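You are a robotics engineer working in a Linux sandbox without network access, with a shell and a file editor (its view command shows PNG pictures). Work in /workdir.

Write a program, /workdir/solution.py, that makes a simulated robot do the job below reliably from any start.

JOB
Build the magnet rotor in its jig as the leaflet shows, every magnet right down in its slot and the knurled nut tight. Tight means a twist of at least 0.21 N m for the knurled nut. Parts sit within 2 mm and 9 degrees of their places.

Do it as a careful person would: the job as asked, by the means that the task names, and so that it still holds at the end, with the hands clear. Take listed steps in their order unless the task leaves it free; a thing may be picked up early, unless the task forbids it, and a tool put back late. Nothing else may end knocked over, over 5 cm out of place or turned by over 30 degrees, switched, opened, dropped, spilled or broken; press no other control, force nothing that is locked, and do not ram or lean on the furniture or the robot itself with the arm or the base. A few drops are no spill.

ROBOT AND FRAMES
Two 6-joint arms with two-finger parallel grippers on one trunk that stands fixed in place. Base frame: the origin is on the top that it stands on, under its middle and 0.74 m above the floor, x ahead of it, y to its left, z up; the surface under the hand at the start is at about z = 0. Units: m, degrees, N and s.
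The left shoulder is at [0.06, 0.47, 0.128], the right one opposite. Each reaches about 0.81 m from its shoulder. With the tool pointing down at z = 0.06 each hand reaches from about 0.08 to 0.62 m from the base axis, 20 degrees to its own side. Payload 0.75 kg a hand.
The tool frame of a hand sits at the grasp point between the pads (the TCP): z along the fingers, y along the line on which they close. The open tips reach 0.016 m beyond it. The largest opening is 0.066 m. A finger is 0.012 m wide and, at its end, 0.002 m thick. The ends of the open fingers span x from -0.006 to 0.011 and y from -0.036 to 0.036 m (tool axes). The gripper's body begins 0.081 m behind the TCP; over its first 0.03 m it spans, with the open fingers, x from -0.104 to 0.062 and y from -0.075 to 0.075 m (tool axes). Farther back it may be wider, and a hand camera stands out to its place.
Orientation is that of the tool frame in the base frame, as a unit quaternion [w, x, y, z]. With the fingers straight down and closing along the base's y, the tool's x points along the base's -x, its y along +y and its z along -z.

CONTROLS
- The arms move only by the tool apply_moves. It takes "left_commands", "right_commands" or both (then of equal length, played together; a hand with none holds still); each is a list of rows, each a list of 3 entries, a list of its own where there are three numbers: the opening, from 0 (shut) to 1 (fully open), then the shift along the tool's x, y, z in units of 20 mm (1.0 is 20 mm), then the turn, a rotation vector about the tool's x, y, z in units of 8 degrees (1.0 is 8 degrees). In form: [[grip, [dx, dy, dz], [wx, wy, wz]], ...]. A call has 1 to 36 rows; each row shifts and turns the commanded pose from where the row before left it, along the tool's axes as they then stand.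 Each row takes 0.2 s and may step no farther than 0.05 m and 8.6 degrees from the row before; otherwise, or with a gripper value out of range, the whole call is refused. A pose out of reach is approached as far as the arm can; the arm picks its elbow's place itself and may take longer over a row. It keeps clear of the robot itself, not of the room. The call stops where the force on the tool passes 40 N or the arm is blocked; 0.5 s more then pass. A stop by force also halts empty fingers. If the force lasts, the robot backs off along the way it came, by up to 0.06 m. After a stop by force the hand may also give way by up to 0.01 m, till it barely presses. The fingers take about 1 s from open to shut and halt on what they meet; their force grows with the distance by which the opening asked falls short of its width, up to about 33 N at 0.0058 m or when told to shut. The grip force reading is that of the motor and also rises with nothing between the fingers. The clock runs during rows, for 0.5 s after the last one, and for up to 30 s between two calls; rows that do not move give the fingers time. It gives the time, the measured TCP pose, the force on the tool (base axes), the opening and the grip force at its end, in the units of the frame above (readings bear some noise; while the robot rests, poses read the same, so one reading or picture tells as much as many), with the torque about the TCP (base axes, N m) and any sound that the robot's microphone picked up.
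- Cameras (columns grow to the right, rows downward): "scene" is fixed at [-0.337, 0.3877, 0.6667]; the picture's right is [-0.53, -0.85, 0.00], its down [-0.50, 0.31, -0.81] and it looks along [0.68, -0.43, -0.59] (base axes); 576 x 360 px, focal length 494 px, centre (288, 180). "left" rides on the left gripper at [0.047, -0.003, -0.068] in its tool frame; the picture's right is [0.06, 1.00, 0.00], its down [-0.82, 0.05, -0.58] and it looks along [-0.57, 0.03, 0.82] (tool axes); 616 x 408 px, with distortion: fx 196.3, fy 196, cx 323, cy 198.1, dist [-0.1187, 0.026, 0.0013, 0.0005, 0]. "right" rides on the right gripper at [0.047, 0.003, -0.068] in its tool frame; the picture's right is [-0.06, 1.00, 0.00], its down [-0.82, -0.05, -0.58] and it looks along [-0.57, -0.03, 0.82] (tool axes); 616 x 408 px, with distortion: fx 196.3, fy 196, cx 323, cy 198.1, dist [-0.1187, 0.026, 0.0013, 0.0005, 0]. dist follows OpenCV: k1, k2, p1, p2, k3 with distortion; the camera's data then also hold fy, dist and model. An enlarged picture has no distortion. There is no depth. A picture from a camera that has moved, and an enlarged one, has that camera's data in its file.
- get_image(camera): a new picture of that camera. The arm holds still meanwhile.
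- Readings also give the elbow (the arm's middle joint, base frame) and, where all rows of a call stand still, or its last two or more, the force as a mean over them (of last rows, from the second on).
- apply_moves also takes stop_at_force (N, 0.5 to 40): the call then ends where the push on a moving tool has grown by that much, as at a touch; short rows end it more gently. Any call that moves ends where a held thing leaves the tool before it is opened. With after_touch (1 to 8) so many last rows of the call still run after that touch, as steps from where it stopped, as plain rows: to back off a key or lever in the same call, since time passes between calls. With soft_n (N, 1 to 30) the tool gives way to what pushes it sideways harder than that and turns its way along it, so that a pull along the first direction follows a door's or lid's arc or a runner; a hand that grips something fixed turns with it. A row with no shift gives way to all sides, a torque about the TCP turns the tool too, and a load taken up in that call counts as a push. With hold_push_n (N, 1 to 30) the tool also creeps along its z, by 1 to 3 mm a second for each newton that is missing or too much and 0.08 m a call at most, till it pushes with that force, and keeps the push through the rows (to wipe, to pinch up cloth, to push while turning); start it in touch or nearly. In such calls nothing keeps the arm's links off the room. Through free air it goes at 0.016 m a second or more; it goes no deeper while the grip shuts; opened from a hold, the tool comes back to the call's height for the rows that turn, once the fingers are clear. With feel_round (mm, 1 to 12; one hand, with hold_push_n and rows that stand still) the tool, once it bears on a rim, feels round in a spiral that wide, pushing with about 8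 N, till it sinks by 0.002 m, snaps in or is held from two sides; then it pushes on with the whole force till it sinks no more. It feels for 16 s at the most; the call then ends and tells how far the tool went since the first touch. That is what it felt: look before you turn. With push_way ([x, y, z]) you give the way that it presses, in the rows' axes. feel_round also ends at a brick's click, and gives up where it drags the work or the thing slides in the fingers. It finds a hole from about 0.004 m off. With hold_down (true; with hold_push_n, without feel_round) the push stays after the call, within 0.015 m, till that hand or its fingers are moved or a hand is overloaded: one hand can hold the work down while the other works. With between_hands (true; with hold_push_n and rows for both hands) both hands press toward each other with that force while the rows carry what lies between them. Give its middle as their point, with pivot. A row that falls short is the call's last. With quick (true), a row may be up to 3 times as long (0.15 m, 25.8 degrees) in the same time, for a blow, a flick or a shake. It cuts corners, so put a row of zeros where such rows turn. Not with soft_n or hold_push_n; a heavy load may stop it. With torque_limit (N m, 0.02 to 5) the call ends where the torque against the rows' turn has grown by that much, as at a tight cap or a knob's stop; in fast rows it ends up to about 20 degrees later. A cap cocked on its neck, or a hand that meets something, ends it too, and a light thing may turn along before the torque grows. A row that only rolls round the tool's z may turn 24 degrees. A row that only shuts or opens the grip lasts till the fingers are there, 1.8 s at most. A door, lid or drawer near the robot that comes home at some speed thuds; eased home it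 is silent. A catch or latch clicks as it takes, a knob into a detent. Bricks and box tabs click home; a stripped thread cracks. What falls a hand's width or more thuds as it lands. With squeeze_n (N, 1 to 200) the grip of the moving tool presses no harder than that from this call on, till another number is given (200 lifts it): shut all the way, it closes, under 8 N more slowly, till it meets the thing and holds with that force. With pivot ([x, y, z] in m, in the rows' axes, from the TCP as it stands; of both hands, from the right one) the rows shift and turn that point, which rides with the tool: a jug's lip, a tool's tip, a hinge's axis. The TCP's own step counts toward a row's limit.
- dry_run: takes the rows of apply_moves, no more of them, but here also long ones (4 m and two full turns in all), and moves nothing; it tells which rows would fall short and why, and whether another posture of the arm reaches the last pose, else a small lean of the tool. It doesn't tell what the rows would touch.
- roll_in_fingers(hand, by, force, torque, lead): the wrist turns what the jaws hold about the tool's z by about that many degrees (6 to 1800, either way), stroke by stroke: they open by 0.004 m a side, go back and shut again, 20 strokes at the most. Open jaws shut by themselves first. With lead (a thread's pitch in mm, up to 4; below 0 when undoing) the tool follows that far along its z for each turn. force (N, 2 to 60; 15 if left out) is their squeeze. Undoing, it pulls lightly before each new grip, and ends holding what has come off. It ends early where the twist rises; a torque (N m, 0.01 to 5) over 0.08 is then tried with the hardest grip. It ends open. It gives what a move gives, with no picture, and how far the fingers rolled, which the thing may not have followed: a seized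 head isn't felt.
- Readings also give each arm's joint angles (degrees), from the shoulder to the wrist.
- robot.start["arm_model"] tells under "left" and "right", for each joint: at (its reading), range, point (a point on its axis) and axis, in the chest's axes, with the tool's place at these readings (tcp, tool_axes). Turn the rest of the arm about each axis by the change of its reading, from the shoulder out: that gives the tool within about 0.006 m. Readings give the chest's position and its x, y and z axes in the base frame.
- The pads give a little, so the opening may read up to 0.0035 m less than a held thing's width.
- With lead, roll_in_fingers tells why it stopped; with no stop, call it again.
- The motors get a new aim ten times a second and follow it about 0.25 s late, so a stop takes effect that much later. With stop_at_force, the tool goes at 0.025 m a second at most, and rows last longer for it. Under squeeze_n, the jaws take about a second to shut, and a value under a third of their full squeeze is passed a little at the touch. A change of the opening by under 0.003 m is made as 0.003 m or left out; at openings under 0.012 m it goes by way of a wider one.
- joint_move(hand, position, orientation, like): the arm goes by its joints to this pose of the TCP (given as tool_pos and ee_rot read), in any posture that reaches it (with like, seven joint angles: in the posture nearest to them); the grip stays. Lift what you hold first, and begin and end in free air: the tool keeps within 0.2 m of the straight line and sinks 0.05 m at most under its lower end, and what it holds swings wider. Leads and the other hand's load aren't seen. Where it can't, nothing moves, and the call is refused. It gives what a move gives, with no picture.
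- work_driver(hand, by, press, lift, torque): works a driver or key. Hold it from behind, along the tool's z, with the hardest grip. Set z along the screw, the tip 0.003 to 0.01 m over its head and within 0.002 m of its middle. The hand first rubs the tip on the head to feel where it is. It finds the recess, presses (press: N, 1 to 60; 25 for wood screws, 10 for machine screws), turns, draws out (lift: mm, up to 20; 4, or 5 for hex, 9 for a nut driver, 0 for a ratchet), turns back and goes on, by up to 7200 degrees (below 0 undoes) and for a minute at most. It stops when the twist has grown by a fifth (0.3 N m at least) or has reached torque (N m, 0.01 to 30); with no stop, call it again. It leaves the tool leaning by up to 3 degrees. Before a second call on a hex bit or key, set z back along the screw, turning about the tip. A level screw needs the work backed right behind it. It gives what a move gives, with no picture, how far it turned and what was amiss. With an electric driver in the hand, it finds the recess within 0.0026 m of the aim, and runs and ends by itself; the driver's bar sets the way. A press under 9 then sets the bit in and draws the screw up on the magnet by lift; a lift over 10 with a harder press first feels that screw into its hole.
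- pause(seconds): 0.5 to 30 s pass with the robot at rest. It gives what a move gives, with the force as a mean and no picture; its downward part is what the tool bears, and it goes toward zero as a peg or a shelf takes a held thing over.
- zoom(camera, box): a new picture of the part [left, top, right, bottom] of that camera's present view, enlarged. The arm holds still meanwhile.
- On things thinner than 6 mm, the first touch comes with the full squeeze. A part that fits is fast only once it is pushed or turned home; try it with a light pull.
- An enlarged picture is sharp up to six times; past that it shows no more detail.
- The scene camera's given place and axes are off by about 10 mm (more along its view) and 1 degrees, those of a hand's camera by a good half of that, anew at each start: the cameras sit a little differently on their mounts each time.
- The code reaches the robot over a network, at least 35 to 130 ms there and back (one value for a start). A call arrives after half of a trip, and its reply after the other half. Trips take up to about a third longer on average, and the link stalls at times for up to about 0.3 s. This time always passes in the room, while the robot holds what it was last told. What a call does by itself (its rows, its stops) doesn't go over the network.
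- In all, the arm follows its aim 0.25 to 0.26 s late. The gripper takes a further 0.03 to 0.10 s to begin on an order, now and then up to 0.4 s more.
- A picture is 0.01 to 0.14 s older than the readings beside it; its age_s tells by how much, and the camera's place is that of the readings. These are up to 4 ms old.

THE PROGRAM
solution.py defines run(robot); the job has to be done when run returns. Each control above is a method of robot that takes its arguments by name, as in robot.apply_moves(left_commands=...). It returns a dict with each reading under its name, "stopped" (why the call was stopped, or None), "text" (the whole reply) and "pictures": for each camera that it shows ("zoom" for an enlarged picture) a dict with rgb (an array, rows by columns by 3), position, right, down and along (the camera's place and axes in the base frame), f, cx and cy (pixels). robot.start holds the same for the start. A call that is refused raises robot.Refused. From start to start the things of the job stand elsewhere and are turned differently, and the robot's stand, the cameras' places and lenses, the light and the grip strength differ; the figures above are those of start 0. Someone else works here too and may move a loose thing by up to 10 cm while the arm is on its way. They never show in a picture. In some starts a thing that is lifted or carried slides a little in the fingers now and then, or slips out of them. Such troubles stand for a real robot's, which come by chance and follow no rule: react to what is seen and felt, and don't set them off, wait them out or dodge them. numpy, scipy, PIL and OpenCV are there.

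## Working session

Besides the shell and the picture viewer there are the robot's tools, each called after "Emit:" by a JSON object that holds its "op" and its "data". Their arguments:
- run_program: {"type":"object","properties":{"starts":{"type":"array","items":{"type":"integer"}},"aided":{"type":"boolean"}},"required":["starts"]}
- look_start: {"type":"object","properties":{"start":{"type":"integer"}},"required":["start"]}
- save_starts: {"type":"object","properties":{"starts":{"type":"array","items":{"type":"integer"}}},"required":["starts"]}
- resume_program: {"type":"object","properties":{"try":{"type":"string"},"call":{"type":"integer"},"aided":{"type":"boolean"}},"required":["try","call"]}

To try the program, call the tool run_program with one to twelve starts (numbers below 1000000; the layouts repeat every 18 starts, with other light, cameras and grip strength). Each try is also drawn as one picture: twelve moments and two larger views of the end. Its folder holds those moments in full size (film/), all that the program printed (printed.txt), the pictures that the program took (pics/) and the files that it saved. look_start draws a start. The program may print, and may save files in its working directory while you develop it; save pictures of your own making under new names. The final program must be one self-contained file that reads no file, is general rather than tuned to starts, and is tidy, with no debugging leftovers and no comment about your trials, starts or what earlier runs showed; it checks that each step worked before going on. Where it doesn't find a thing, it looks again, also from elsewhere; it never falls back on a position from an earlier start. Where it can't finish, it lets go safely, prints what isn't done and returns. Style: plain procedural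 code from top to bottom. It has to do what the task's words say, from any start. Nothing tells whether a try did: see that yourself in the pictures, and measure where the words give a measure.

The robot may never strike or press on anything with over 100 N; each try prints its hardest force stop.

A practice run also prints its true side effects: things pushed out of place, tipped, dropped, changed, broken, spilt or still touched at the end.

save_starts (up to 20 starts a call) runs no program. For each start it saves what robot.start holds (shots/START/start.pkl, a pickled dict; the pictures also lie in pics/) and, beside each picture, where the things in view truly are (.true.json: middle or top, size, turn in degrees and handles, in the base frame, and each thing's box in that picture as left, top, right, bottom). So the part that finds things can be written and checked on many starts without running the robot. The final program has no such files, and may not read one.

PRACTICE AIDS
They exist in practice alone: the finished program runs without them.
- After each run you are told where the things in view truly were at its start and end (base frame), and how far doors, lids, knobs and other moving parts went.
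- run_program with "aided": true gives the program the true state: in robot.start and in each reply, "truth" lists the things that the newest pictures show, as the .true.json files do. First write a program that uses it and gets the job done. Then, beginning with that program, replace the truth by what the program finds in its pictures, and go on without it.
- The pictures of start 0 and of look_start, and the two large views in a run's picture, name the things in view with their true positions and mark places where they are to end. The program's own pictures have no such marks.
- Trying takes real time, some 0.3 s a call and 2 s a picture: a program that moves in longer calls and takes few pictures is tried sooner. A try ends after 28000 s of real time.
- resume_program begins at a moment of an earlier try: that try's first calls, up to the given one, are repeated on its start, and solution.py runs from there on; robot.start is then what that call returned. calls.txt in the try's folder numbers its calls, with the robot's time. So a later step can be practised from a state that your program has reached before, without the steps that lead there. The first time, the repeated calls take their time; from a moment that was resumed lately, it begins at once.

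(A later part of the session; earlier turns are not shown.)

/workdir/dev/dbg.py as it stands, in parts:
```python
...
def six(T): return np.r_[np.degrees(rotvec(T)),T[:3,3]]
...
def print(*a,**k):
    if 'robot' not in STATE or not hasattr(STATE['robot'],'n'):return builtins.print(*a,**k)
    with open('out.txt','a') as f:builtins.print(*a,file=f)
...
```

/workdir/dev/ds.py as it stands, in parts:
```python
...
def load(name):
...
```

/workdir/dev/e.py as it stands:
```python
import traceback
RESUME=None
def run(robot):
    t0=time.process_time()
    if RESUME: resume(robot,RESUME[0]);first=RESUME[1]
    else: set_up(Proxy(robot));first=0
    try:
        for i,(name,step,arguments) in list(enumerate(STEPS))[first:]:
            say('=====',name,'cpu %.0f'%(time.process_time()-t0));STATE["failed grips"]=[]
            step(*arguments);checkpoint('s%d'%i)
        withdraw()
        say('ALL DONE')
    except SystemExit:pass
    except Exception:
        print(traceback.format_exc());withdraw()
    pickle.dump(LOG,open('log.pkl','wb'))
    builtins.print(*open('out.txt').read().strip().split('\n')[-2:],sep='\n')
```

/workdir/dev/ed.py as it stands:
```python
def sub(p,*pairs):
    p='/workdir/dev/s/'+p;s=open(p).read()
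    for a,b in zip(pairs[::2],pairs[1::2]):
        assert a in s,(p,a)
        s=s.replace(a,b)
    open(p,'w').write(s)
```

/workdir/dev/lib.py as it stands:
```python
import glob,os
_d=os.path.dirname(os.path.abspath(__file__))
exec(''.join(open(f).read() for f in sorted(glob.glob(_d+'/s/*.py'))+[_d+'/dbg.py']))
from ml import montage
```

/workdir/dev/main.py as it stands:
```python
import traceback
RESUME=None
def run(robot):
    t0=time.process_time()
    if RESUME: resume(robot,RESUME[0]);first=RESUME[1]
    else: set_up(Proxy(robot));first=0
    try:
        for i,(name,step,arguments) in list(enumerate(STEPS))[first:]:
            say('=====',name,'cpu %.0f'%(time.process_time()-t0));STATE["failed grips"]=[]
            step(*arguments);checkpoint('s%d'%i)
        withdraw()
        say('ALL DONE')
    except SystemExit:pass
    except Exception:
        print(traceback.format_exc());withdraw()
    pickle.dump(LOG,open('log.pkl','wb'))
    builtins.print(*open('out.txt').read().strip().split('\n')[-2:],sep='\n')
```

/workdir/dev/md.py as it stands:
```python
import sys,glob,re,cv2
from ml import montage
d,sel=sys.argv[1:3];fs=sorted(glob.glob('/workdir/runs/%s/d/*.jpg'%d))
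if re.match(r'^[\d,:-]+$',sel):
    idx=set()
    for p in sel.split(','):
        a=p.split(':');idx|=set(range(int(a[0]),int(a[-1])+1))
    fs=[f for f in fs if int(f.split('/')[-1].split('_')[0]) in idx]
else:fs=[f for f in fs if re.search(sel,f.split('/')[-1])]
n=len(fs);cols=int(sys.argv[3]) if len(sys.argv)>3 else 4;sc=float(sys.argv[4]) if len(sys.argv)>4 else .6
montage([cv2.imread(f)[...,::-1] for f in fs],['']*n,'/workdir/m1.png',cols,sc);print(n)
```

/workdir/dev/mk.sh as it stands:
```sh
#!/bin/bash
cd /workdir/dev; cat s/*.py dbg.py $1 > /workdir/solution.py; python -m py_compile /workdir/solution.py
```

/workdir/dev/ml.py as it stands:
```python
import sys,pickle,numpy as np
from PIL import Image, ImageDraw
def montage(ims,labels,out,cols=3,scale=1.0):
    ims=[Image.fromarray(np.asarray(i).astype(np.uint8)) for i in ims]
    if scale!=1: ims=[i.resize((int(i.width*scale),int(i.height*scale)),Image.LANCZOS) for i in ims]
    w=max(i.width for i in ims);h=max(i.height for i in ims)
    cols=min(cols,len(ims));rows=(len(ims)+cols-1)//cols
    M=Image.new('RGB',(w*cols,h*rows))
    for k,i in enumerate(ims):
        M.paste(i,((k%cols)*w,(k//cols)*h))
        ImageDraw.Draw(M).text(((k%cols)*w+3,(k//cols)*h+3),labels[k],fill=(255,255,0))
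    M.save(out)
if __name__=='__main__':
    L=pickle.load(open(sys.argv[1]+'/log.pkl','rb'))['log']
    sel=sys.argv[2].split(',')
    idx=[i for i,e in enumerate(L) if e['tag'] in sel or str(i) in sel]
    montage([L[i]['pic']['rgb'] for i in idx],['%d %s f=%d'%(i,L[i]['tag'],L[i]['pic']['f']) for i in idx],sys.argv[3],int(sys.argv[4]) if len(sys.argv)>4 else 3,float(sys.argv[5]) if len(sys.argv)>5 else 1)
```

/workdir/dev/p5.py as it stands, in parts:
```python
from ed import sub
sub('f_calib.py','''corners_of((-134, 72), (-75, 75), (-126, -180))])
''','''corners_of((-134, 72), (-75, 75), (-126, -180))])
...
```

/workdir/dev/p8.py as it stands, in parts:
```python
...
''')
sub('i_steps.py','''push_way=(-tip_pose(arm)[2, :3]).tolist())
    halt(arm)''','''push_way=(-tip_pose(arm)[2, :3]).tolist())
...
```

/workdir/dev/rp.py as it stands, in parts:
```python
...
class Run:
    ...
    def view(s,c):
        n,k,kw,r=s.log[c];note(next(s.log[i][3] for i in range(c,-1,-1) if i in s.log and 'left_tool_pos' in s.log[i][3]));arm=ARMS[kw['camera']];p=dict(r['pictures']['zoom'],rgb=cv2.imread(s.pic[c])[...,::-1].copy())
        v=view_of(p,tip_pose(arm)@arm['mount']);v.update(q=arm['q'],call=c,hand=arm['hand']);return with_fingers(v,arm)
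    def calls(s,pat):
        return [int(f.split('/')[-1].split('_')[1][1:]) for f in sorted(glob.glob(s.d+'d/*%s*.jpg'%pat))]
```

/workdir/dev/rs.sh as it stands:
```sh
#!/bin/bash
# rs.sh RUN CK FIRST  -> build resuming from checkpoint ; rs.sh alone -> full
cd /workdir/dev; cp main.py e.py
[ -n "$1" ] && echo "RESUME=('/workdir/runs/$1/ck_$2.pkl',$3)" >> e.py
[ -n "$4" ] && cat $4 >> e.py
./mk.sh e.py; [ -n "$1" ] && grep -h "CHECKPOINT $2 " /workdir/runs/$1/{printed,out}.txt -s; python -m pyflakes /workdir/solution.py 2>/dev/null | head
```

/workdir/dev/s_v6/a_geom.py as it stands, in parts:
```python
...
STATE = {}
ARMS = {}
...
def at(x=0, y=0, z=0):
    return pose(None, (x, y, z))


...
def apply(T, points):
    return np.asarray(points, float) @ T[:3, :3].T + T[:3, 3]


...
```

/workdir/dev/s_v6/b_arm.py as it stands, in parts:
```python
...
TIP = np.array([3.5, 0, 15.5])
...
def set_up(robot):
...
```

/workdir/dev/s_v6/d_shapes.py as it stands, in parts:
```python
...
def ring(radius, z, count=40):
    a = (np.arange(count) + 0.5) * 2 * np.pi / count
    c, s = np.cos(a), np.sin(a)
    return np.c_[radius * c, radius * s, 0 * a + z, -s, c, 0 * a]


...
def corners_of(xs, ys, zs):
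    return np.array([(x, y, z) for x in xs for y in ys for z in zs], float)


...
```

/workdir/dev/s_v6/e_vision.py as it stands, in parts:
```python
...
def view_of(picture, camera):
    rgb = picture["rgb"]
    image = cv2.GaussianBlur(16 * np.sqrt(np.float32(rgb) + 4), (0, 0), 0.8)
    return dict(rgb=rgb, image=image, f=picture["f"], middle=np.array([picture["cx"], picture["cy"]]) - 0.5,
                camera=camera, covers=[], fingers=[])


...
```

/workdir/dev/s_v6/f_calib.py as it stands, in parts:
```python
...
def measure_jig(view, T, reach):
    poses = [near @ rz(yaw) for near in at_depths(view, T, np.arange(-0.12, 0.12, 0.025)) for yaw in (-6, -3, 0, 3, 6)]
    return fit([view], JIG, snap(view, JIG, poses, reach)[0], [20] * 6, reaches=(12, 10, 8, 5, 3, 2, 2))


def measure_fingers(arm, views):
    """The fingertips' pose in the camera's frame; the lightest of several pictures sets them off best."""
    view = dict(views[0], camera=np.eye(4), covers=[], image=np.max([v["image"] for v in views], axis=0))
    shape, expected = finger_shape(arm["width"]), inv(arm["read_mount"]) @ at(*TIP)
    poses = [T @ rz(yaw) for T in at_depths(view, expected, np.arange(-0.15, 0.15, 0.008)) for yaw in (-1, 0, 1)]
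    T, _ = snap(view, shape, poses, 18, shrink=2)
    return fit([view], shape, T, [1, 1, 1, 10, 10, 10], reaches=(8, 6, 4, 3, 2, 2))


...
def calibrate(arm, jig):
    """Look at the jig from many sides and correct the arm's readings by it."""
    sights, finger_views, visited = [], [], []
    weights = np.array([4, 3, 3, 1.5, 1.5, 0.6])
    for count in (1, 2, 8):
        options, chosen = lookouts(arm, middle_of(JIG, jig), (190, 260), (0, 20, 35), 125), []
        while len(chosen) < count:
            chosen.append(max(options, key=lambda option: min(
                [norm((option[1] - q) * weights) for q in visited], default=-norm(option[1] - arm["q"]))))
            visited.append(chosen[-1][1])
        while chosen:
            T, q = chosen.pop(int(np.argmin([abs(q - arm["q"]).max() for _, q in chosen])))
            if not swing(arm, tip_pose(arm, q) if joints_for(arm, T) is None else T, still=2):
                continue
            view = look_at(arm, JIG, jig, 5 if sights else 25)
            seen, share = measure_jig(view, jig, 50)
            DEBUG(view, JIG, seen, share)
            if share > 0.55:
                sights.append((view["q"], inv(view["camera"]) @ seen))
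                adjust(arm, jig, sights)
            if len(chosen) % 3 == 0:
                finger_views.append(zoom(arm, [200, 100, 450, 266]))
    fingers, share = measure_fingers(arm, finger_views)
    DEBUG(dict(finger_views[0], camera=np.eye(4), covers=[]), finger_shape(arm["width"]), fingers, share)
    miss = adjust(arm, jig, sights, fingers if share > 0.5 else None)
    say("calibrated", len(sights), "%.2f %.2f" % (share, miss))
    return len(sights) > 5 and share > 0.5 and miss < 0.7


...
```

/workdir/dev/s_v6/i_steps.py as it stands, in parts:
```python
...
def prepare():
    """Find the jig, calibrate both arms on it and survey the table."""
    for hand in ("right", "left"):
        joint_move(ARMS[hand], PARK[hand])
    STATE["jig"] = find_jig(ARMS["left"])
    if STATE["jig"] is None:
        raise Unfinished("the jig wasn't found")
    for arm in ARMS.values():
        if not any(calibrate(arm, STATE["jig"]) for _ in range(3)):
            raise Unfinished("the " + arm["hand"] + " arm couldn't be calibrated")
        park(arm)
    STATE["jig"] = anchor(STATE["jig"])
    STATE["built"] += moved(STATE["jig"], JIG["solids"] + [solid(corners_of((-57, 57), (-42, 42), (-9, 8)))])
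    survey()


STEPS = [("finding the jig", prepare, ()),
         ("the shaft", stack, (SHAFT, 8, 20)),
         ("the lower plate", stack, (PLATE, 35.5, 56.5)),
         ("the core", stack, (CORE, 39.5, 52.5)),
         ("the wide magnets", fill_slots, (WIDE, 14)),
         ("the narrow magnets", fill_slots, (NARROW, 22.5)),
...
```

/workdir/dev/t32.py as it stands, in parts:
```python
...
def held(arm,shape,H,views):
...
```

```bash
cd /workdir/dev; cat > x_prep.py <<'E'
STEPS[:]=STEPS[:1]
def survey():pass
E
./rs.sh "" "" "" x_prep.py; cat dbg.py | head -80
```

```text
import pickle
def draw(view,shape,T,gamma=.7,col=(255,0,0),im=None):
    if im is None: im=np.ascontiguousarray((255*(view['rgb']/255)**gamma).astype(np.uint8))
    uv,_=project(view,T,seen_edges(view,shape,T))
    for u in uv:
        if abs(u).max()<3000: cv2.circle(im,(int(u[0]*16),int(u[1]*16)),14,col,-1,cv2.LINE_AA,4)
    return im
np.set_printoptions(linewidth=200,suppress=True,formatter={'float':'{:6.2f}'.format})
def six(T): return np.r_[np.degrees(rotvec(T)),T[:3,3]]
import os,time,sys,builtins
_OUT=[]
def print(*a,**k):
    if 'robot' not in STATE or not hasattr(STATE['robot'],'n'):return builtins.print(*a,**k)
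    with open('out.txt','a') as f:builtins.print(*a,file=f)
LOG=[]
def slimr(r):return {k:({c:{a:b for a,b in p.items() if a!='rgb'} for c,p in v.items()} if k=='pictures' else v) for k,v in r.items() if k not in('text','truth')}
class Proxy:
    def __init__(s,r,n=0): LOG.append((n,'start',{},slimr(r.start)));s.r=r;s.n=n;s.start=r.start;s.Refused=r.Refused;s.truth=r.start.get('truth')
    def __getattr__(s,k):
        f=getattr(s.r,k)
        def g(**kw):
            s.n+=1;r=f(**kw)
            if r.get('truth'):s.truth=r['truth']
            LOG.append((s.n,k,kw,slimr(r)))
            if r.get('stopped'):print('  [call %d %s stopped: %s]'%(s.n,k,r['stopped']))
            return r
        return g
_N=[0]
def DEBUG(view,shape,T,share=None,tag=''):
    if not hasattr(STATE.get('robot'),'n'):return
    os.makedirs('d',exist_ok=True);_N[0]+=1
    im=draw(view,shape,T) if shape else np.array(view['rgb'],order='C')
    name='%03d_c%d_%s%s'%(_N[0],STATE['robot'].n,shape.get('name','fingers').replace(' ','') if shape else '',tag)
    cv2.putText(im,name+(' %.2f'%share if share is not None else ''),(4,16),0,.55,(255,255,0),1,cv2.LINE_AA)
    cv2.imwrite('d/'+name+'.jpg',im[...,::-1],[1,88])
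def checkpoint(name):
    st={k:v for k,v in STATE.items() if k not in('robot','views')};st['slots']=[(s['name'],T) for s,T in TRAY_SLOTS];st['reply']={k:v for k,v in st['reply'].items() if k!='pictures'}
    if 'views' in STATE:
        f=os.path.abspath('views%d.pkl'%STATE['surveys']);st['viewfile']=STATE.get('viewfile') if STATE.get('viewfile','').endswith('views%d.pkl'%STATE['surveys']) else f
        if st['viewfile']==f and not os.path.exists(f):pickle.dump([{k:x for k,x in v.items() if k in('rgb','f','middle','camera','covers','fingers','q')} for v in STATE['views']],open(f,'wb'))
    pickle.dump((st,{h:{k:v for k,v in a.items() if k!='part'} for h,a in ARMS.items()},STATE['robot'].n),open('ck_%s.pkl'%name,'wb'));print('CHECKPOINT',name,'call',STATE['robot'].n,'t',STATE['reply']['time'])
def resume(robot,path):
    STATE['rests']=[]
    st,arms,n=pickle.load(open(path,'rb'));STATE.update(st);ARMS.update(arms);STATE['robot']=Proxy(robot,n)
    if 'slots' in st:TRAY_SLOTS[:]=[({'wide magnet':WIDE,'narrow magnet':NARROW}[k],T) for k,T in st['slots']]
    if 'viewfile' in st:STATE['views']=[dict(v,image=cv2.GaussianBlur(16*np.sqrt(np.float32(v['rgb'])+4),(0,0),.8)) for v in pickle.load(open(st['viewfile'],'rb'))]
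def truth(name):
    return [t for t in STATE['robot'].truth if name in t['name']]
_T=[]
def trace(x):_T.append(x)
def say(*a):
    if 'robot' not in STATE:return
    if _T:print('    ',*_T);_T.clear()
    print('[%d %.0fs]'%(STATE['robot'].n,STATE['reply']['time']),*a)
```

Emit:
{"op": "run_program", "data": {"starts": [332]}}

```text
start 332: the program ran to its end; ended at 166 s after 95 calls; force stops 0; side effects: none; picture: runs/068_start332/film.png
truly, at the start (base frame, m): rotor shaft middle [0.365, -0.015, 0.042], turned -88.0 degrees; brass end plate middle [0.35, 0.309, 0.018], turned -90.0 degrees; brass end plate middle [0.35, 0.221, 0.018], turned -90.0 degrees; slotted rotor core middle [0.168, 0.063, 0.015], turned 110.0 degrees; wide magnet middle [0.343, -0.109, 0.019], turned -90.0 degrees; wide magnet middle [0.343, -0.153, 0.019], turned -90.0 degrees; wide magnet middle [0.343, -0.197, 0.019], turned -90.0 degrees; wide magnet middle [0.343, -0.241, 0.019], turned -90.0 degrees; narrow magnet middle [0.283, -0.109, 0.019], turned -90.0 degrees; narrow magnet middle [0.283, -0.153, 0.019], turned -90.0 degrees; narrow magnet middle [0.283, -0.197, 0.019], turned -90.0 degrees; narrow magnet middle [0.283, -0.241, 0.019], turned -90.0 degrees; knurled nut middle [0.267, 0.338, 0.008], turned 112.0 degrees; leaflet middle [0.606, -0.039, 0.133], turned -85.0 degrees
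truly, at the end (base frame, m): rotor shaft middle [0.365, -0.015, 0.042], turned -88.0 degrees; brass end plate middle [0.35, 0.309, 0.018], turned -90.0 degrees; brass end plate middle [0.35, 0.221, 0.018], turned -90.0 degrees; slotted rotor core middle [0.168, 0.063, 0.015], turned 110.0 degrees; wide magnet middle [0.343, -0.109, 0.019], turned -90.0 degrees; wide magnet middle [0.343, -0.153, 0.019], turned -90.0 degrees; wide magnet middle [0.343, -0.197, 0.019], turned -90.0 degrees; wide magnet middle [0.343, -0.241, 0.019], turned -90.0 degrees; narrow magnet middle [0.283, -0.109, 0.019], turned -90.0 degrees; narrow magnet middle [0.283, -0.153, 0.019], turned -90.0 degrees; narrow magnet middle [0.283, -0.197, 0.019], turned -90.0 degrees; narrow magnet middle [0.283, -0.241, 0.019], turned -90.0 degrees; knurled nut middle [0.267, 0.338, 0.008], turned 112.0 degrees
    raise Unfinished("the " + arm["hand"] + " arm couldn't be calibrated")
<run_path>.Unfinished: the left arm couldn't be calibrated
```

```bash
cd /workdir/dev; cp final_067.py /workdir/solution.py; head -8 /workdir/runs/068_start332/out.txt; grep -h calibrated /workdir/runs/06[26]_*/out.txt | awk '{print $4,$5,$6}' | tr '\n' ';'; python md.py 068_start332 1:13 5 0.62
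```

```text
[0 0s] ===== finding the jig cpu 0
[33 58s] calibrated 11 0.41 0.12
[61 102s] calibrated 11 0.51 2.28
[90 155s] calibrated 11 0.45 0.11
Traceback (most recent call last):
  File "solution.py", line 1886, in run
    step(*arguments);checkpoint('s%d'%i)
    ~~~~^^^^^^^^^^^^
11 1.00 0.22;11 1.00 0.19;11 1.00 0.35;11 1.00 0.29;11 1.00 0.38;11 1.00 0.14;11 1.00 0.60;11 1.00 0.17;11 1.00 0.32;11 1.00 0.30;11 1.00 0.23;11 1.00 0.22;11 1.00 0.18;11 1.00 0.39;11 1.00 0.25;11 1.00 0.14;11 1.00 0.37;11 1.00 0.31;11 1.00 0.33;11 1.00 0.29;11 1.00 0.32;11 1.00 0.35;11 1.00 0.30;11 1.00 0.19;11 1.00 0.16;11 1.00 0.19;11 1.00 0.39;11 1.00 0.15;11 1.00 0.19;11 1.00 0.21;11 1.00 0.33;11 1.00 0.16;11 1.00 0.18;11 1.00 0.18;11 1.00 0.26;11 1.00 0.25;11 1.00 0.33;11 1.00 0.17;11 0.99 0.53;8 1.00 0.46;11 1.00 0.34;11 1.00 0.14;11 1.00 0.57;11 1.00 0.25;11 1.00 0.13;11 1.00 0.30;11 1.00 0.24;11 0.99 0.39;13
```

View /workdir/m1.png

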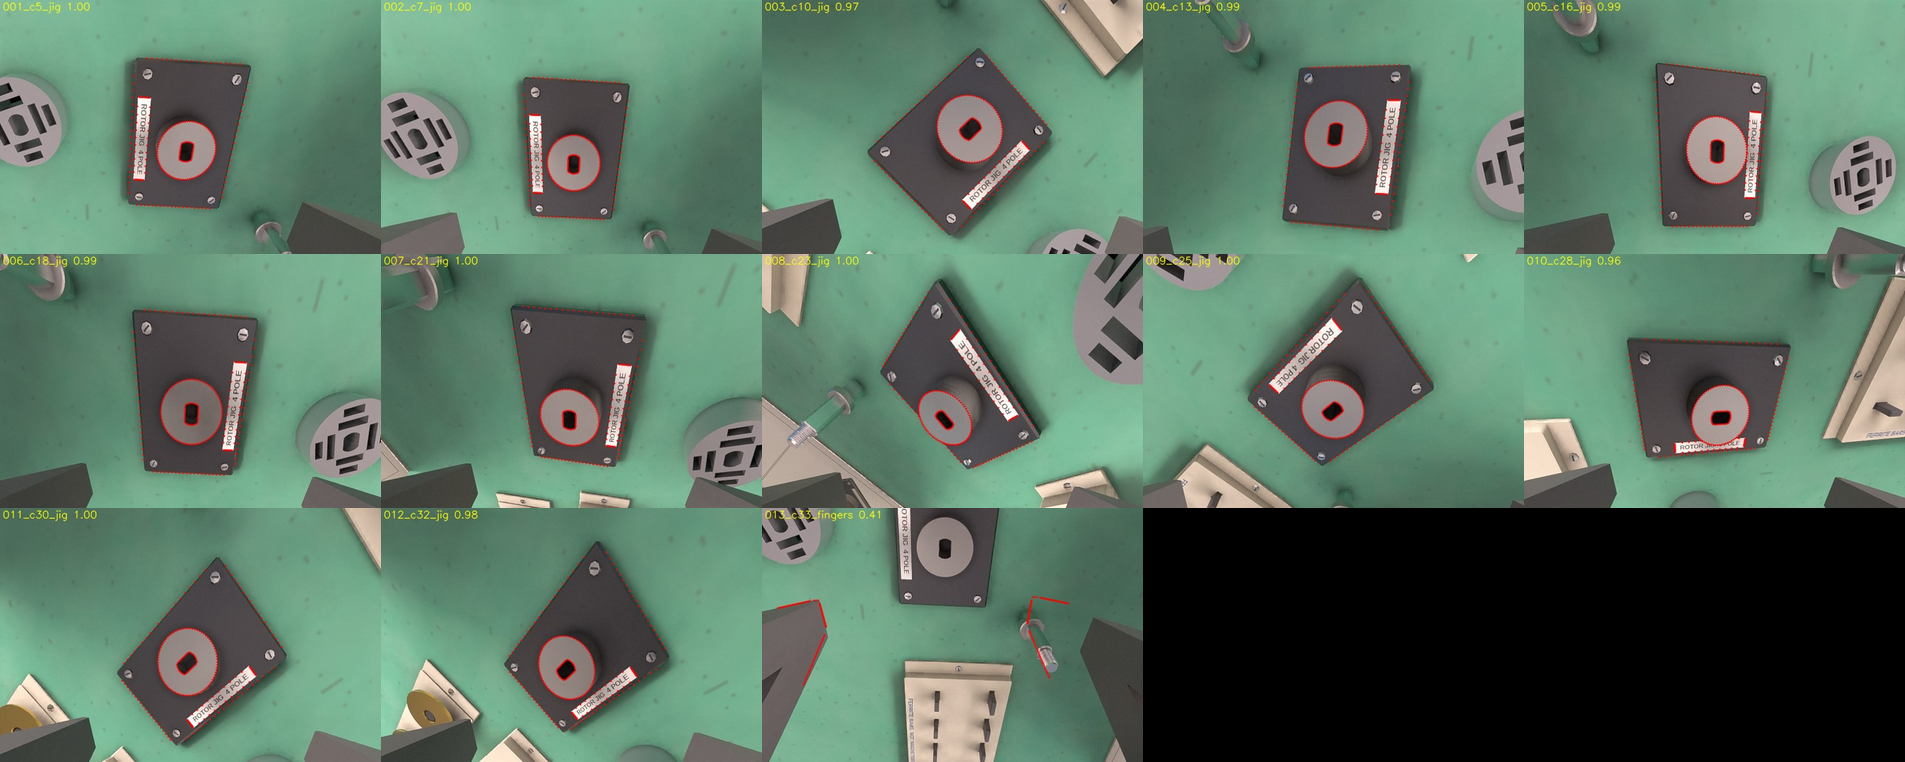

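```bash
cd /workdir/dev; cat rp.py; cat t39.py; cat /workdir/runs/068_start332/pics/009_zoom.json; echo; sed -n 1,14p /workdir/runs/068_start332/calls.txt | cut -c1-200
```

```text
from lib import *
import json
class Run:
    def __init__(s,name,ck='s0'):
        s.d=d='/workdir/runs/%s/'%name;st,arms,n=pickle.load(open(d+'ck_%s.pkl'%ck,'rb'));STATE.clear();STATE.update(st);STATE.setdefault('waiting',[]);STATE.setdefault('rests',[]);ARMS.update(arms)
        s.log={e[0]:e for e in pickle.load(open(d+'log.pkl','rb'))}
        Z=[n for n,e in s.log.items() if e[1]=='zoom'];P=sorted(glob.glob(d+'pics/*_zoom.png'),key=lambda f:int(f.split('/')[-1].split('_')[0]))
        s.pic=dict(zip(Z[::-1],P[::-1]));s.nz=(len(Z),len(P))
    def view(s,c):
        n,k,kw,r=s.log[c];note(next(s.log[i][3] for i in range(c,-1,-1) if i in s.log and 'left_tool_pos' in s.log[i][3]));arm=ARMS[kw['camera']];p=dict(r['pictures']['zoom'],rgb=cv2.imread(s.pic[c])[...,::-1].copy())
        v=view_of(p,tip_pose(arm)@arm['mount']);v.update(q=arm['q'],call=c,hand=arm['hand']);return with_fingers(v,arm)
    def calls(s,pat):
        return [int(f.split('/')[-1].split('_')[1][1:]) for f in sorted(glob.glob(s.d+'d/*%s*.jpg'%pat))]
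from rp import *
import sys
R=Run(sys.argv[1],sys.argv[2]);a,b=int(sys.argv[3]),int(sys.argv[4]);hand=sys.argv[5]
for n in range(a,b+1):
    _,k,kw,r=R.log[n]
    if 'left_tool_pos' in r:
        note(r);arm=ARMS[hand];T=tip_pose(arm)
        print(n,k,len(kw.get(hand+'_commands',[])),six(T@DOWN),'q',np.degrees(arm['q']),'w%.1f'%arm['width'],r[hand+'_ft_force'],(r.get('stopped') or '')[:50])
    else: print(n,k,kw)
{"position": [0.2839, 0.1092, 0.2673], "right": [0.9984, 0.0568, 0.0], "down": [0.0464, -0.8161, 0.576], "along": [0.0327, -0.5752, -0.8173], "f": 446.4, "cx": 303.0, "cy": 244.5, "age_s": 0.107}
1 2.1 s joint_move
2 4.2 s joint_move
3 8.0 s apply_moves
4 8.0 s zoom
5 8.3 s zoom
6 10.3 s apply_moves
7 10.4 s zoom
8 10.6 s zoom
9 16.2 s apply_moves
10 16.3 s zoom
11 24.3 s apply_moves
12 28.5 s apply_moves
13 28.5 s zoom
14 28.8 s zoom
```

```bash
cd /workdir/dev; cat lib.py; cat > t60.py <<'E'
from lib import *
import glob,pickle
seen={}
for f in sorted(glob.glob('/workdir/runs/*/ck_s0.pkl')):
    try: st,arms,n=pickle.load(open(f,'rb'))
    except Exception as e: continue
    for h,a in arms.items():
        if 'read_mount' in a: seen[f.split('/')[3].split('_')[1],h]=six(inv(a['read_mount'])@at(*TIP)@a['mount'])
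A=np.array(list(seen.values()));print(len(A));print('mean',A.mean(0));print('std ',A.std(0));print('min ',A.min(0));print('max ',A.max(0))
print(np.sort(A[:,5]).round(1))
print('expected',(inv(a['read_mount'])@at(*TIP))[:3,3])
E
python t60.py
```

```text
import glob,os
_d=os.path.dirname(os.path.abspath(__file__))
exec(''.join(open(f).read() for f in sorted(glob.glob(_d+'/s/*.py'))+[_d+'/dbg.py']))
from ml import montage
184
mean [ -0.01  -0.01   0.02  -0.30  -0.37  -0.50]
std  [  0.37   0.36   0.43   3.46   3.53   7.22]
min  [ -0.92  -0.92  -1.08 -10.24 -10.78 -16.85]
max  [  0.83   0.82   1.06   8.33   8.29  22.35]
[-16.90 -15.50 -15.10 -14.80 -14.50 -14.10 -13.90 -13.70 -13.00 -12.50 -12.20 -12.10 -11.80 -11.60 -11.60 -11.00 -10.60 -10.30 -10.10  -9.60  -9.60  -9.40  -9.10  -9.00  -8.90  -8.80  -8.60  -8.50
  -8.50  -8.20  -8.10  -8.00  -7.90  -7.80  -7.50  -7.10  -7.10  -7.10  -7.00  -6.80  -6.60  -6.50  -6.10  -5.90  -5.70  -5.50  -5.40  -5.20  -5.10  -5.10  -5.00  -4.80  -4.80  -4.50  -4.30  -4.10
  -3.80  -3.70  -3.60  -3.50  -3.50  -3.40  -3.30  -3.10  -3.10  -3.10  -3.00  -3.00  -2.60  -2.60  -2.40  -2.40  -2.20  -2.10  -1.90  -1.80  -1.70  -1.60  -1.50  -1.50  -1.30  -1.20  -1.20  -1.00
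  -1.00  -1.00  -1.00  -0.90  -0.90  -0.80  -0.60  -0.60  -0.60  -0.40  -0.30  -0.10  -0.10   0.10   0.30   0.30   0.30   0.30   0.40   0.60   0.70   0.70   0.80   0.80   0.80   1.00   1.20   1.30
   1.40   1.50   1.90   1.90   2.00   2.10   2.10   2.20   2.30   2.40   2.50   2.50   2.90   2.90   3.00   3.10   3.30   3.40   3.80   3.90   3.90   4.00   4.10   4.20   4.20   4.50   4.50   4.50
   4.60   4.70   5.10   5.30   5.80   5.90   5.90   6.00   6.10   6.20   6.50   6.70   6.80   6.80   6.90   7.00   7.30   7.50   7.60   8.20   8.30   8.40   8.40   8.70   8.80   9.00   9.10   9.30
   9.40   9.70  10.10  10.20  10.40  10.50  10.70  10.90  11.30  11.60  12.30  13.20  14.10  14.90  15.50  22.40]
expected [  1.68 -12.35  93.96]
```

```bash
cd /workdir/dev; python - <<'E'
from ed import sub
sub('f_calib.py','np.arange(-0.15, 0.15, 0.008)','np.arange(-0.36, 0.36, 0.008)')
E
cat > t61.py <<'E'
from lib import *
import glob,pickle,sys,time
from multiprocessing import Pool
def one(d):
    cv2.setNumThreads(1)
    log={e[0]:e for e in pickle.load(open(d+'/log.pkl','rb'))}
    Z=[n for n,e in log.items() if e[1]=='zoom'];P=sorted(glob.glob(d+'/pics/*_zoom.png'),key=lambda f:int(f.split('/')[-1].split('_')[0]))
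    if len(Z)!=len(P):return '%s pics %d zooms %d'%(d,len(P),len(Z))
    pic=dict(zip(Z,P));start=log[0][3]
    class R:pass
    r=R();r.start=dict(start,pictures={h:dict(start['pictures'][h],rgb=np.zeros((408,616,3),np.uint8)) for h in('left','right')});set_up(r)
    out=d.split('/')[-1]
    for h in ('left','right'):
        cs=[n for n in Z if log[n][2]['camera']==h and log[n][2]['box']==[200,100,450,266]][:5]
        if not cs:continue
        arm=ARMS[h];vs=[view_of(dict(log[c][3]['pictures']['zoom'],rgb=cv2.imread(pic[c])[...,::-1].copy()),np.eye(4)) for c in cs]
        t=time.process_time();T,share=measure_fingers(arm,vs);e=inv(arm['read_mount'])@at(*TIP)
        old=''
        if os.path.exists(d+'/ck_s0.pkl'):
            a=pickle.load(open(d+'/ck_s0.pkl','rb'))[1][h];old='diff %.2f'%norm((inv(a['mount'])-T)[:3,3])
        out+=' | %s share %.2f %s %s %.1fs'%(h,share,(T-e)[:3,3],old,time.process_time()-t)
    return out
if __name__=='__main__':
    ds=[d for p in sys.argv[1:] for d in sorted(glob.glob('/workdir/runs/%s_*'%p))]
    with Pool(4) as p:
        for o in p.imap(one,ds):builtins.print(o)
E
nproc; python t61.py 068 066 062
```

```text
2
068_start332 | left share 1.00 [  1.73   4.49 -25.01]  0.3s
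066_start318 | left share 1.00 [ -6.37   2.10  14.14] diff 0.03 0.3s | right share 1.00 [  6.01   0.91  -5.78] diff 0.04 0.3s
066_start319 | left share 1.00 [  2.33   0.86  11.17] diff 0.12 0.3s | right share 1.00 [ -1.53   3.77   7.19] diff 0.04 0.3s
066_start320 | left share 1.00 [ -1.69   0.13  -2.00] diff 0.04 0.3s | right share 1.00 [  5.92   0.06  10.56] diff 0.05 0.3s
066_start321 | left share 1.00 [  0.82  -3.29  -0.54] diff 0.02 0.3s | right share 1.00 [  3.02   0.79  -3.10] diff 0.02 0.3s
066_start322 | left share 1.00 [ -3.64   1.55   5.25] diff 0.06 0.3s | right share 1.00 [ -1.59  -4.10  -8.48] diff 0.03 0.3s
066_start323 | left share 1.00 [  0.37   8.18   4.37] diff 0.08 0.3s | right share 1.00 [ -1.91   2.60  -4.46] diff 0.06 0.3s
066_start324 | left share 1.00 [ -1.14   2.50  -9.16] diff 0.09 0.3s | right share 1.00 [  0.85  -4.89   0.46] diff 0.04 0.3s
066_start325 | left share 0.99 [  6.86   0.01  -6.11] diff 0.05 0.3s | right share 1.00 [  1.07   5.06   6.20] diff 0.01 0.3s
066_start326 | left share 1.00 [  4.37   1.00  -6.90] diff 0.07 0.3s | right share 1.00 [  1.05  -6.80  -0.81] diff 0.02 0.3s
066_start327 | left share 1.00 [ -4.46  -2.15   6.74] diff 0.15 0.3s | right share 1.00 [  4.21   0.58   0.60] diff 0.05 0.3s
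066_start328 | left share 1.00 [ 10.16  -0.58  -4.08] diff 0.03 0.3s | right share 1.00 [  6.49   3.92  13.76] diff 0.06 0.3s
066_start329 | left share 1.00 [  2.69  10.81  -7.57] diff 0.08 0.3s | right share 0.99 [ -4.37   0.69   3.15] diff 0.05 0.3s
062_start306 | left share 1.00 [  0.86   2.75  -4.15] diff 0.06 0.3s | right share 1.00 [ -6.45  -4.12   4.27] diff 0.03 0.3s
062_start307 | left share 1.00 [ -1.00   1.69  -2.55] diff 0.06 0.3s | right share 1.00 [ -1.64  -2.18   1.53] diff 0.02 0.3s
062_start308 | left share 1.00 [  4.17  -1.49   0.13] diff 0.02 0.3s | right share 1.00 [  1.80  -3.87  -4.12] diff 0.02 0.3s
062_start309 | left share 1.00 [ -1.67   0.46  -0.29] diff 0.15 0.3s | right share 1.00 [ -4.20  -5.02  -9.88] diff 0.03 0.3s
062_start310 | left share 1.00 [ -0.52  -4.56  -3.87] diff 0.04 0.3s | right share 1.00 [ -2.14  -8.20  -3.37] diff 0.02 0.3s
062_start311 | left share 1.00 [ -0.18   1.44  10.10] diff 0.06 0.3s | right share 1.00 [ -1.97   0.92   3.84] diff 0.04 0.3s
062_start312 | left share 1.00 [ -0.49   1.63   9.58] diff 0.06 0.3s | right share 1.00 [  8.77   5.80   3.59] diff 0.10 0.3s
062_start313 | left share 1.00 [ -1.65  -1.98   5.98] diff 0.07 0.3s | right share 1.00 [ -1.59   2.11  -1.38] diff 0.03 0.3s
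062_start314 | left share 1.00 [ -5.21  -5.63   2.28] diff 0.08 0.3s | right share 1.00 [ -5.68   3.72  -1.11] diff 0.05 0.3s
062_start315 | left share 1.00 [  1.65  -4.41  -6.03] diff 0.03 0.3s | right share 1.00 [  1.66   5.27   3.30] diff 0.08 0.3s
062_start316 | left share 1.00 [  0.99  -2.59   0.78] diff 0.05 0.3s | right share 1.00 [  3.45  -1.78   8.40] diff 0.03 0.3s
062_start317 | left share 1.00 [  2.90   2.91  12.93] diff 0.06 0.3s | right share 1.00 [ -1.26  -0.59   8.33] diff 0.04 0.3s
```

```bash
cd /workdir/dev; python - <<'E'
import glob,re,numpy as np
np.set_printoptions(linewidth=220,precision=2,suppress=True)
cal={};onjig={};held={};slots=[];sock=[];conf={}
for f in sorted(glob.glob('/workdir/runs/0[4-6]*/out.txt')):
    r=f.split('/')[3];t=open(f).read()
    c=re.findall(r'calibrated (\d+) (\S+) (\S+)',t)
    if c:cal[r.split('_')[1]]=[(int(a),float(b),float(m),r) for a,b,m in c]
    if r[:3] not in('062','066','058','059','060','061'):continue
    for n,s in re.findall(r'on jig (\w+) score (\S+)',t):onjig.setdefault(n,[]).append(float(s))
    for n,s in re.findall(r'in hand ([a-z ]+?) (\d\.\d\d)',t):held.setdefault(n,[]).append(float(s))
    slots+=[(float(a),int(b),int(c)) for a,b,c in re.findall(r'slot (\d\.\d\d) (\d+) (\d+)',t)]
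    sock+=[float(x) for x in re.findall(r'socket (\d\.\d\d)',t)]
    for n,s,sh in re.findall(r'confirm ([a-z ]+?) \[.*score (\S+) share (\S+)',t):conf.setdefault(n,[]).append((float(s),float(sh)))
A=[x for v in cal.values() for x in v];print(len(A));print('worst miss',sorted(A,key=lambda x:-x[2])[:12]);print('fewest',sorted(A)[:8])
for n,v in onjig.items():print('onjig',n,len(v),np.sort(v)[:14],np.median(v))
for n,v in held.items():print('held',n,len(v),np.sort(v)[:10],np.median(v))
S=np.array(slots);print('slots',len(S),np.sort(S[:,0])[:12],np.median(S[:,0]),'beside',np.sort(S[:,1:].min(1))[-10:],np.sort(S[:,1:].max(1))[-14:])
print('socket',len(sock),np.sort(sock)[:14])
for n,v in conf.items():v=np.array(v);print('confirm',n,len(v),np.sort(v[:,0])[:10],np.median(v,0))
E
ls /workdir/runs | cut -c1-3 | uniq -c | tail -16 | tr '\n' ' '
```

```text
155
worst miss [(11, 0.51, 2.28, '068_start332'), (11, 1.0, 0.64, '051_start219'), (11, 1.0, 0.62, '058_start273'), (11, 1.0, 0.6, '062_start309'), (11, 1.0, 0.57, '066_start327'), (11, 1.0, 0.54, '051_start217'), (11, 0.99, 0.53, '066_start325'), (11, 1.0, 0.5, '059_start289'), (11, 1.0, 0.48, '065_start291'), (11, 1.0, 0.46, '043_start218'), (8, 1.0, 0.46, '066_start325'), (11, 1.0, 0.43, '043_start218')]
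fewest [(8, 1.0, 0.46, '066_start325'), (11, 0.41, 0.12, '068_start332'), (11, 0.45, 0.09, '059_start292'), (11, 0.45, 0.11, '068_start332'), (11, 0.49, 0.12, '059_start292'), (11, 0.51, 2.28, '068_start332'), (11, 0.99, 0.11, '059_start292'), (11, 0.99, 0.24, '061_start290')]
onjig shaft 69 [-0.02 -0.01 -0.01 -0.   -0.   -0.    0.02  0.02  0.03  0.05  0.08  0.08  0.46  0.46] 0.57
onjig plate 115 [0.17 0.17 0.17 0.19 0.19 0.2  0.22 0.23 0.26 0.29 0.6  0.61 1.08 1.1 ] 1.15
onjig core 79 [0.07 0.07 0.07 0.08 0.08 0.09 0.09 0.09 0.09 0.09 0.09 0.1  0.1  0.1 ] 0.9
onjig nut 117 [0.02 0.02 0.02 0.02 0.02 0.02 0.03 0.04 0.04 0.04 0.04 0.05 0.05 0.06] 0.99
held shaft 113 [0.31 0.56 0.57 0.58 0.6  0.64 0.66 0.66 0.68 0.68] 0.77
held plate 112 [0.72 0.73 0.74 0.76 0.76 0.78 0.78 0.78 0.78 0.78] 0.87
held core 64 [0.82 0.86 0.86 0.86 0.86 0.87 0.87 0.87 0.91 0.92] 0.98
held wide magnet 270 [0.28 0.36 0.4  0.43 0.55 0.58 0.62 0.63 0.63 0.67] 0.98
held narrow magnet 251 [0.42 0.66 0.66 0.69 0.69 0.7  0.7  0.71 0.71 0.71] 0.97
held nut 70 [0.44 0.46 0.46 0.47 0.49 0.51 0.52 0.55 0.56 0.57] 0.67
slots 464 [0.02 0.03 0.03 0.03 0.03 0.04 0.04 0.04 0.04 0.04 0.04 0.04] 0.525 beside [10. 11. 11. 11. 11. 15. 15. 15. 16. 17.] [12. 12. 14. 15. 16. 16. 17. 18. 18. 19. 19. 21. 22. 29.]
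socket 2066 [0.65 0.7  0.72 0.73 0.74 0.74 0.75 0.75 0.77 0.78 0.78 0.78 0.78 0.79]
confirm shaft 120 [0.17 0.17 0.19 0.21 0.26 0.27 0.29 0.29 0.31 0.39] [0.81 0.75]
confirm plate 122 [0.29 0.31 0.32 0.33 0.33 0.34 0.37 1.1  1.13 1.15] [1.26 0.85]
confirm core 248 [0.13 0.13 0.17 0.17 0.23 0.23 0.23 0.23 0.24 0.25] [0.64 0.43]
confirm tray 71 [0.73 0.84 0.88 0.89 0.91 0.92 0.92 0.93 0.94 0.95] [1.1  0.96]
confirm nut 126 [0.13 0.19 0.27 0.38 0.47 0.48 0.48 0.5  0.51 0.53] [1.05 0.57]
confirm wide magnet 146 [0.13 0.21 0.39 0.44 0.5  0.52 0.52 0.53 0.53 0.54] [0.9  0.64]
confirm narrow magnet 218 [0.39 0.41 0.42 0.43 0.44 0.46 0.47 0.47 0.47 0.47] [0.76 0.55]
     10 053       1 054       1 055       6 056       4 057       6 058      12 059       8 060       8 061      12 062       1 063       1 064       6 065      12 066      12 067       1 068 
```

```bash
cd /workdir/dev; cat > t62.py <<'E'
from rp import *
import sys
for name in sys.argv[1:]:
    R=Run(name);jig=STATE['jig'];marks=np.vstack([ring(21,28,6)[:,:3],corners_of((-55,55),(-40,40),[6.3])])
    print(name,re.findall(r'calibrated.*',open(R.d+'out.txt').read()) if (re:=__import__('re')) else 0)
    for c in [c for c in R.calls('_jig') if c<90][1:]:
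        v=R.view(c);seen,share=measure_jig(v,jig,20)
        due,shown=apply(inv(v['camera'])@jig,marks),apply(inv(v['camera'])@seen,marks)
        e=(due-shown*due[:,2:]/shown[:,2:])[:,:2]
        print(c,v['hand'],'%.2f'%share,'mean',e.mean(0),'rms %.2f'%np.sqrt((e**2).mean()),'q',np.degrees(v['q']))
E
python t62.py 062_start309 066_start327
```

```text
062_start309 ['calibrated 11 1.00 0.60', 'calibrated 11 1.00 0.17']
7 left 1.00 mean [ -0.03  -0.23] rms 0.23 q [ 60.08  17.91  71.41   0.00  90.81 -29.89]
10 left 1.00 mean [  1.23   0.03] rms 0.91 q [ 61.53 -16.40 132.22  -1.19  26.31 -162.79]
13 left 0.98 mean [  1.12  -0.76] rms 0.98 q [ 63.11 -26.58 133.83  -4.59  33.92 156.40]
16 left 1.00 mean [ -0.60   0.09] rms 0.48 q [ 44.54   5.12 104.04  21.31  62.26 127.16]
18 left 1.00 mean [ -0.68   0.39] rms 0.59 q [ 59.75  13.69  76.43   0.84  86.36 150.13]
21 left 0.97 mean [ -0.23   0.22] rms 0.33 q [ 75.72  40.28  53.17 -23.18 109.00 161.14]
23 left 1.00 mean [  0.44  -0.04] rms 0.45 q [ 83.51   8.30 104.04 -36.30  66.51  97.46]
25 left 0.83 mean [ -0.74   0.04] rms 0.75 q [ 60.97 -11.88 112.50  -1.16  55.70  17.08]
28 left 0.90 mean [  0.22  -0.57] rms 0.47 q [ 46.73   5.82 102.78  21.27  62.52 -140.53]
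30 left 0.99 mean [ -0.44  -0.03] rms 0.41 q [ 76.84  41.07  52.46 -23.00 109.39 -151.79]
32 left 1.00 mean [ -0.25   0.58] rms 0.57 q [ 85.11   6.84 106.84 -36.81  66.35 -169.89]
37 right 1.00 mean [ -0.01   0.13] rms 0.10 q [ 72.38   4.96 102.62 -11.31  38.79 -56.30]
40 right 0.93 mean [  0.08   0.14] rms 0.14 q [ 57.68  42.17  34.15  16.46  91.83 -168.02]
43 right 1.00 mean [  0.12   0.17] rms 0.21 q [ 79.80  50.92  29.69 -20.73  93.00 163.68]
46 right 1.00 mean [ -0.31  -0.13] rms 0.24 q [ 72.90  26.83  60.18  -5.21  71.22 159.74]
48 right 1.00 mean [  0.24  -0.25] rms 0.26 q [ 60.94  41.82  45.37  16.11  80.48 146.36]
51 right 0.98 mean [ -0.06  -0.11] rms 0.11 q [ 73.76  16.38  92.63 -12.22  35.05 167.18]
53 right 1.00 mean [  0.19   0.04] rms 0.15 q [ 70.72  30.69  64.26  -4.51  63.20 -21.80]
55 right 0.99 mean [ -0.16   0.07] rms 0.14 q [ 59.96  44.91  39.36  16.20  83.87 -33.42]
58 right 1.00 mean [ -0.08  -0.27] rms 0.23 q [ 90.34  50.49  26.48 -36.46  97.70 -55.67]
60 right 1.00 mean [  0.02   0.18] rms 0.15 q [ 73.75  16.96  92.00 -12.43  34.58 -147.94]
62 right 1.00 mean [  0.09   0.02] rms 0.07 q [ 71.82  27.30  58.64  -4.44  72.03 -156.55]
066_start327 ['calibrated 11 1.00 0.57', 'calibrated 11 1.00 0.25']
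7 left 1.00 mean [ -0.02  -0.14] rms 0.22 q [ 61.18  18.69  70.10   0.01  91.38 -28.97]
10 left 1.00 mean [  1.55  -0.10] rms 1.12 q [ 61.73 -16.11 132.95  -1.58  24.66 -161.40]
13 left 0.96 mean [  0.80  -0.45] rms 0.68 q [ 63.85 -25.33 134.31  -6.48  32.19 159.23]
16 left 0.97 mean [ -0.55  -0.05] rms 0.44 q [ 44.58   5.92 103.68  21.49  61.78 126.80]
18 left 1.00 mean [ -0.37   0.00] rms 0.29 q [ 59.54  14.21  76.63   0.85  85.71 150.20]
21 left 0.91 mean [ -0.22   0.14] rms 0.28 q [ 75.30  40.47  52.39 -23.26 109.40 160.75]
23 left 0.96 mean [  0.29   0.51] rms 0.54 q [ 83.59   7.46 105.40 -36.38  66.21 142.74]
25 left 0.80 mean [ -0.46   0.04] rms 0.66 q [ 61.71 -11.63 113.03  -1.83  54.81  18.20]
29 left 1.00 mean [ -0.83   0.26] rms 0.69 q [ 85.60   7.05 106.30 -36.83  66.32 -124.51]
31 left 0.94 mean [ -0.21   0.13] rms 0.30 q [ 76.62  39.81  54.64 -23.23 108.10 -152.04]
33 left 0.65 mean [ -0.07  -1.18] rms 1.18 q [ 42.04   3.86  95.83  20.07  72.19 -141.47]
37 right 0.89 mean [  0.02   0.10] rms 0.16 q [ 72.82   3.66 104.33 -12.08  38.49 -55.18]
40 right 0.94 mean [ -0.02  -0.12] rms 0.19 q [ 61.33  39.94  48.56  16.40  80.50 -168.52]
43 right 1.00 mean [ -0.23   0.18] rms 0.25 q [ 78.99  51.95  27.19 -20.01  94.37 117.41]
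46 right 1.00 mean [ -0.02   0.01] rms 0.10 q [ 58.30  46.03  28.49  16.80  94.76 148.51]
48 right 1.00 mean [ -0.06  -0.06] rms 0.13 q [ 70.38  28.66  68.68  -3.93  60.77 157.69]
51 right 0.90 mean [ -0.31  -0.18] rms 0.28 q [ 73.35   8.67  97.12 -10.61  37.69 165.70]
53 right 0.97 mean [ -0.17  -0.28] rms 0.26 q [ 72.28  18.50  88.59 -10.01  36.58  29.52]
55 right 0.87 mean [  0.11  -0.04] rms 0.14 q [ 71.86  32.69  60.88  -4.39  64.69 -20.80]
58 right 0.87 mean [  0.07   0.12] rms 0.12 q [ 61.40  47.89  33.57  16.03  86.58 -31.03]
60 right 1.00 mean [  0.27  -0.27] rms 0.31 q [ 80.01  52.33  26.92 -20.28  94.48 -151.51]
62 right 1.00 mean [  0.29   0.24] rms 0.28 q [ 71.58  28.51  68.74  -4.70  61.07 -155.71]
```

```bash
cd /workdir/dev; python - <<'E'
from ed import sub
sub('f_calib.py','''    """Look at the jig from many sides and correct the arm's readings by it."""''','''    """Look at the jig from many sides and correct the arm's readings by it; gives the mean miss that remains."""''')
sub('f_calib.py','fingers if share > 0.5 else None','fingers if share > 0.7 else None')
sub('f_calib.py','return len(sights) > 5 and share > 0.5 and miss < 0.7','return miss if len(sights) > 5 and share > 0.7 else np.inf')
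sub('i_steps.py','any(calibrate(arm, STATE["jig"]) for _ in range(3))','any(calibrate(arm, STATE["jig"]) < limit for limit in (0.7, 1, 1.5))')
E
python - <<'E'
import glob,re,numpy as np
for f in sorted(glob.glob('/workdir/runs/06[26]*/out.txt')):
    t=open(f).read();o=[]
    for l in re.findall(r'twists \[(.*?)\] (\S+)',t):
        v=[float(x) for x in re.findall(r'-?\d+\.\d+',l[0])];o.append('%.2f/%.2f(%d,w%.1f)'%(np.median(v),max(v),len(v),float(l[1])))
    print(f.split('/')[3][4:],' '.join(o))
E
```

```text
start306 0.29/0.34(6,w28.5) 0.30/0.33(6,w28.5)
start307 0.35/0.40(6,w28.6) 0.38/0.46(6,w26.5)
start308 0.27/0.28(6,w28.4) 0.29/0.34(6,w28.7) 0.29/0.34(5,w27.4)
start309 0.21/0.21(6,w28.6) 0.26/0.33(6,w27.3) 0.23/0.26(6,w28.3) 0.23/0.30(6,w28.3) 0.24/0.29(6,w28.3)
start310 0.31/0.36(6,w28.6) 0.29/0.33(6,w28.3)
start311 0.28/0.33(6,w28.5) 0.23/0.32(6,w28.5) 0.28/0.30(6,w28.1)
start312 0.28/0.33(6,w28.6) 0.28/0.40(6,w28.6)
start313 0.33/0.36(6,w28.5) 0.33/0.34(6,w28.8)
start314 0.35/0.35(6,w28.6) 0.39/0.42(6,w27.5)
start315 0.27/0.31(6,w28.8) 0.25/0.32(6,w28.0) 0.20/0.24(4,w27.2) 0.28/0.36(6,w28.4) 0.24/0.26(4,w27.6)
start316 0.30/0.36(6,w28.5) 0.30/0.37(6,w28.6)
start317 0.29/0.37(6,w28.3) 0.30/0.47(6,w28.6)
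start318 0.34/0.38(6,w28.3) 0.36/0.38(4,w27.3)
start319 0.22/0.30(6,w28.6) 0.26/0.31(6,w26.7) 0.23/0.28(6,w27.0) 0.24/0.29(6,w27.0) 0.27/0.28(6,w28.4)
start320 0.29/0.34(6,w28.6) 0.29/0.39(6,w28.6)
start321 0.25/0.30(6,w28.6) 0.27/0.35(6,w28.2) 0.24/0.32(6,w28.2) 0.26/0.41(5,w26.6) 0.28/0.34(6,w28.6)
start322 0.26/0.34(6,w28.4) 0.26/0.28(5,w27.4) 0.28/0.31(6,w28.7) 0.25/0.29(5,w27.7) 0.26/0.35(6,w28.7)
start323 0.31/0.38(6,w28.7) 0.33/0.47(6,w28.3)
start324 0.28/0.36(6,w28.5) 0.34/0.38(6,w28.3)
start325 0.24/0.30(6,w28.8) 0.27/0.32(6,w28.6) 0.23/0.28(4,w27.3) 0.22/0.30(4,w27.3) 0.24/0.25(4,w27.3)
start326 0.32/0.35(6,w28.5) 0.34/0.44(6,w28.5)
start327 0.34/0.39(6,w28.4) 0.35/0.43(6,w28.6)
start328 0.26/0.35(6,w28.6) 0.24/0.30(6,w28.7) 0.22/0.28(6,w28.7) 0.29/0.30(6,w28.7) 0.28/0.32(6,w28.7)
start329 0.29/0.31(6,w28.5) 0.27/0.34(6,w28.5) 0.33/0.35(5,w26.5)
```

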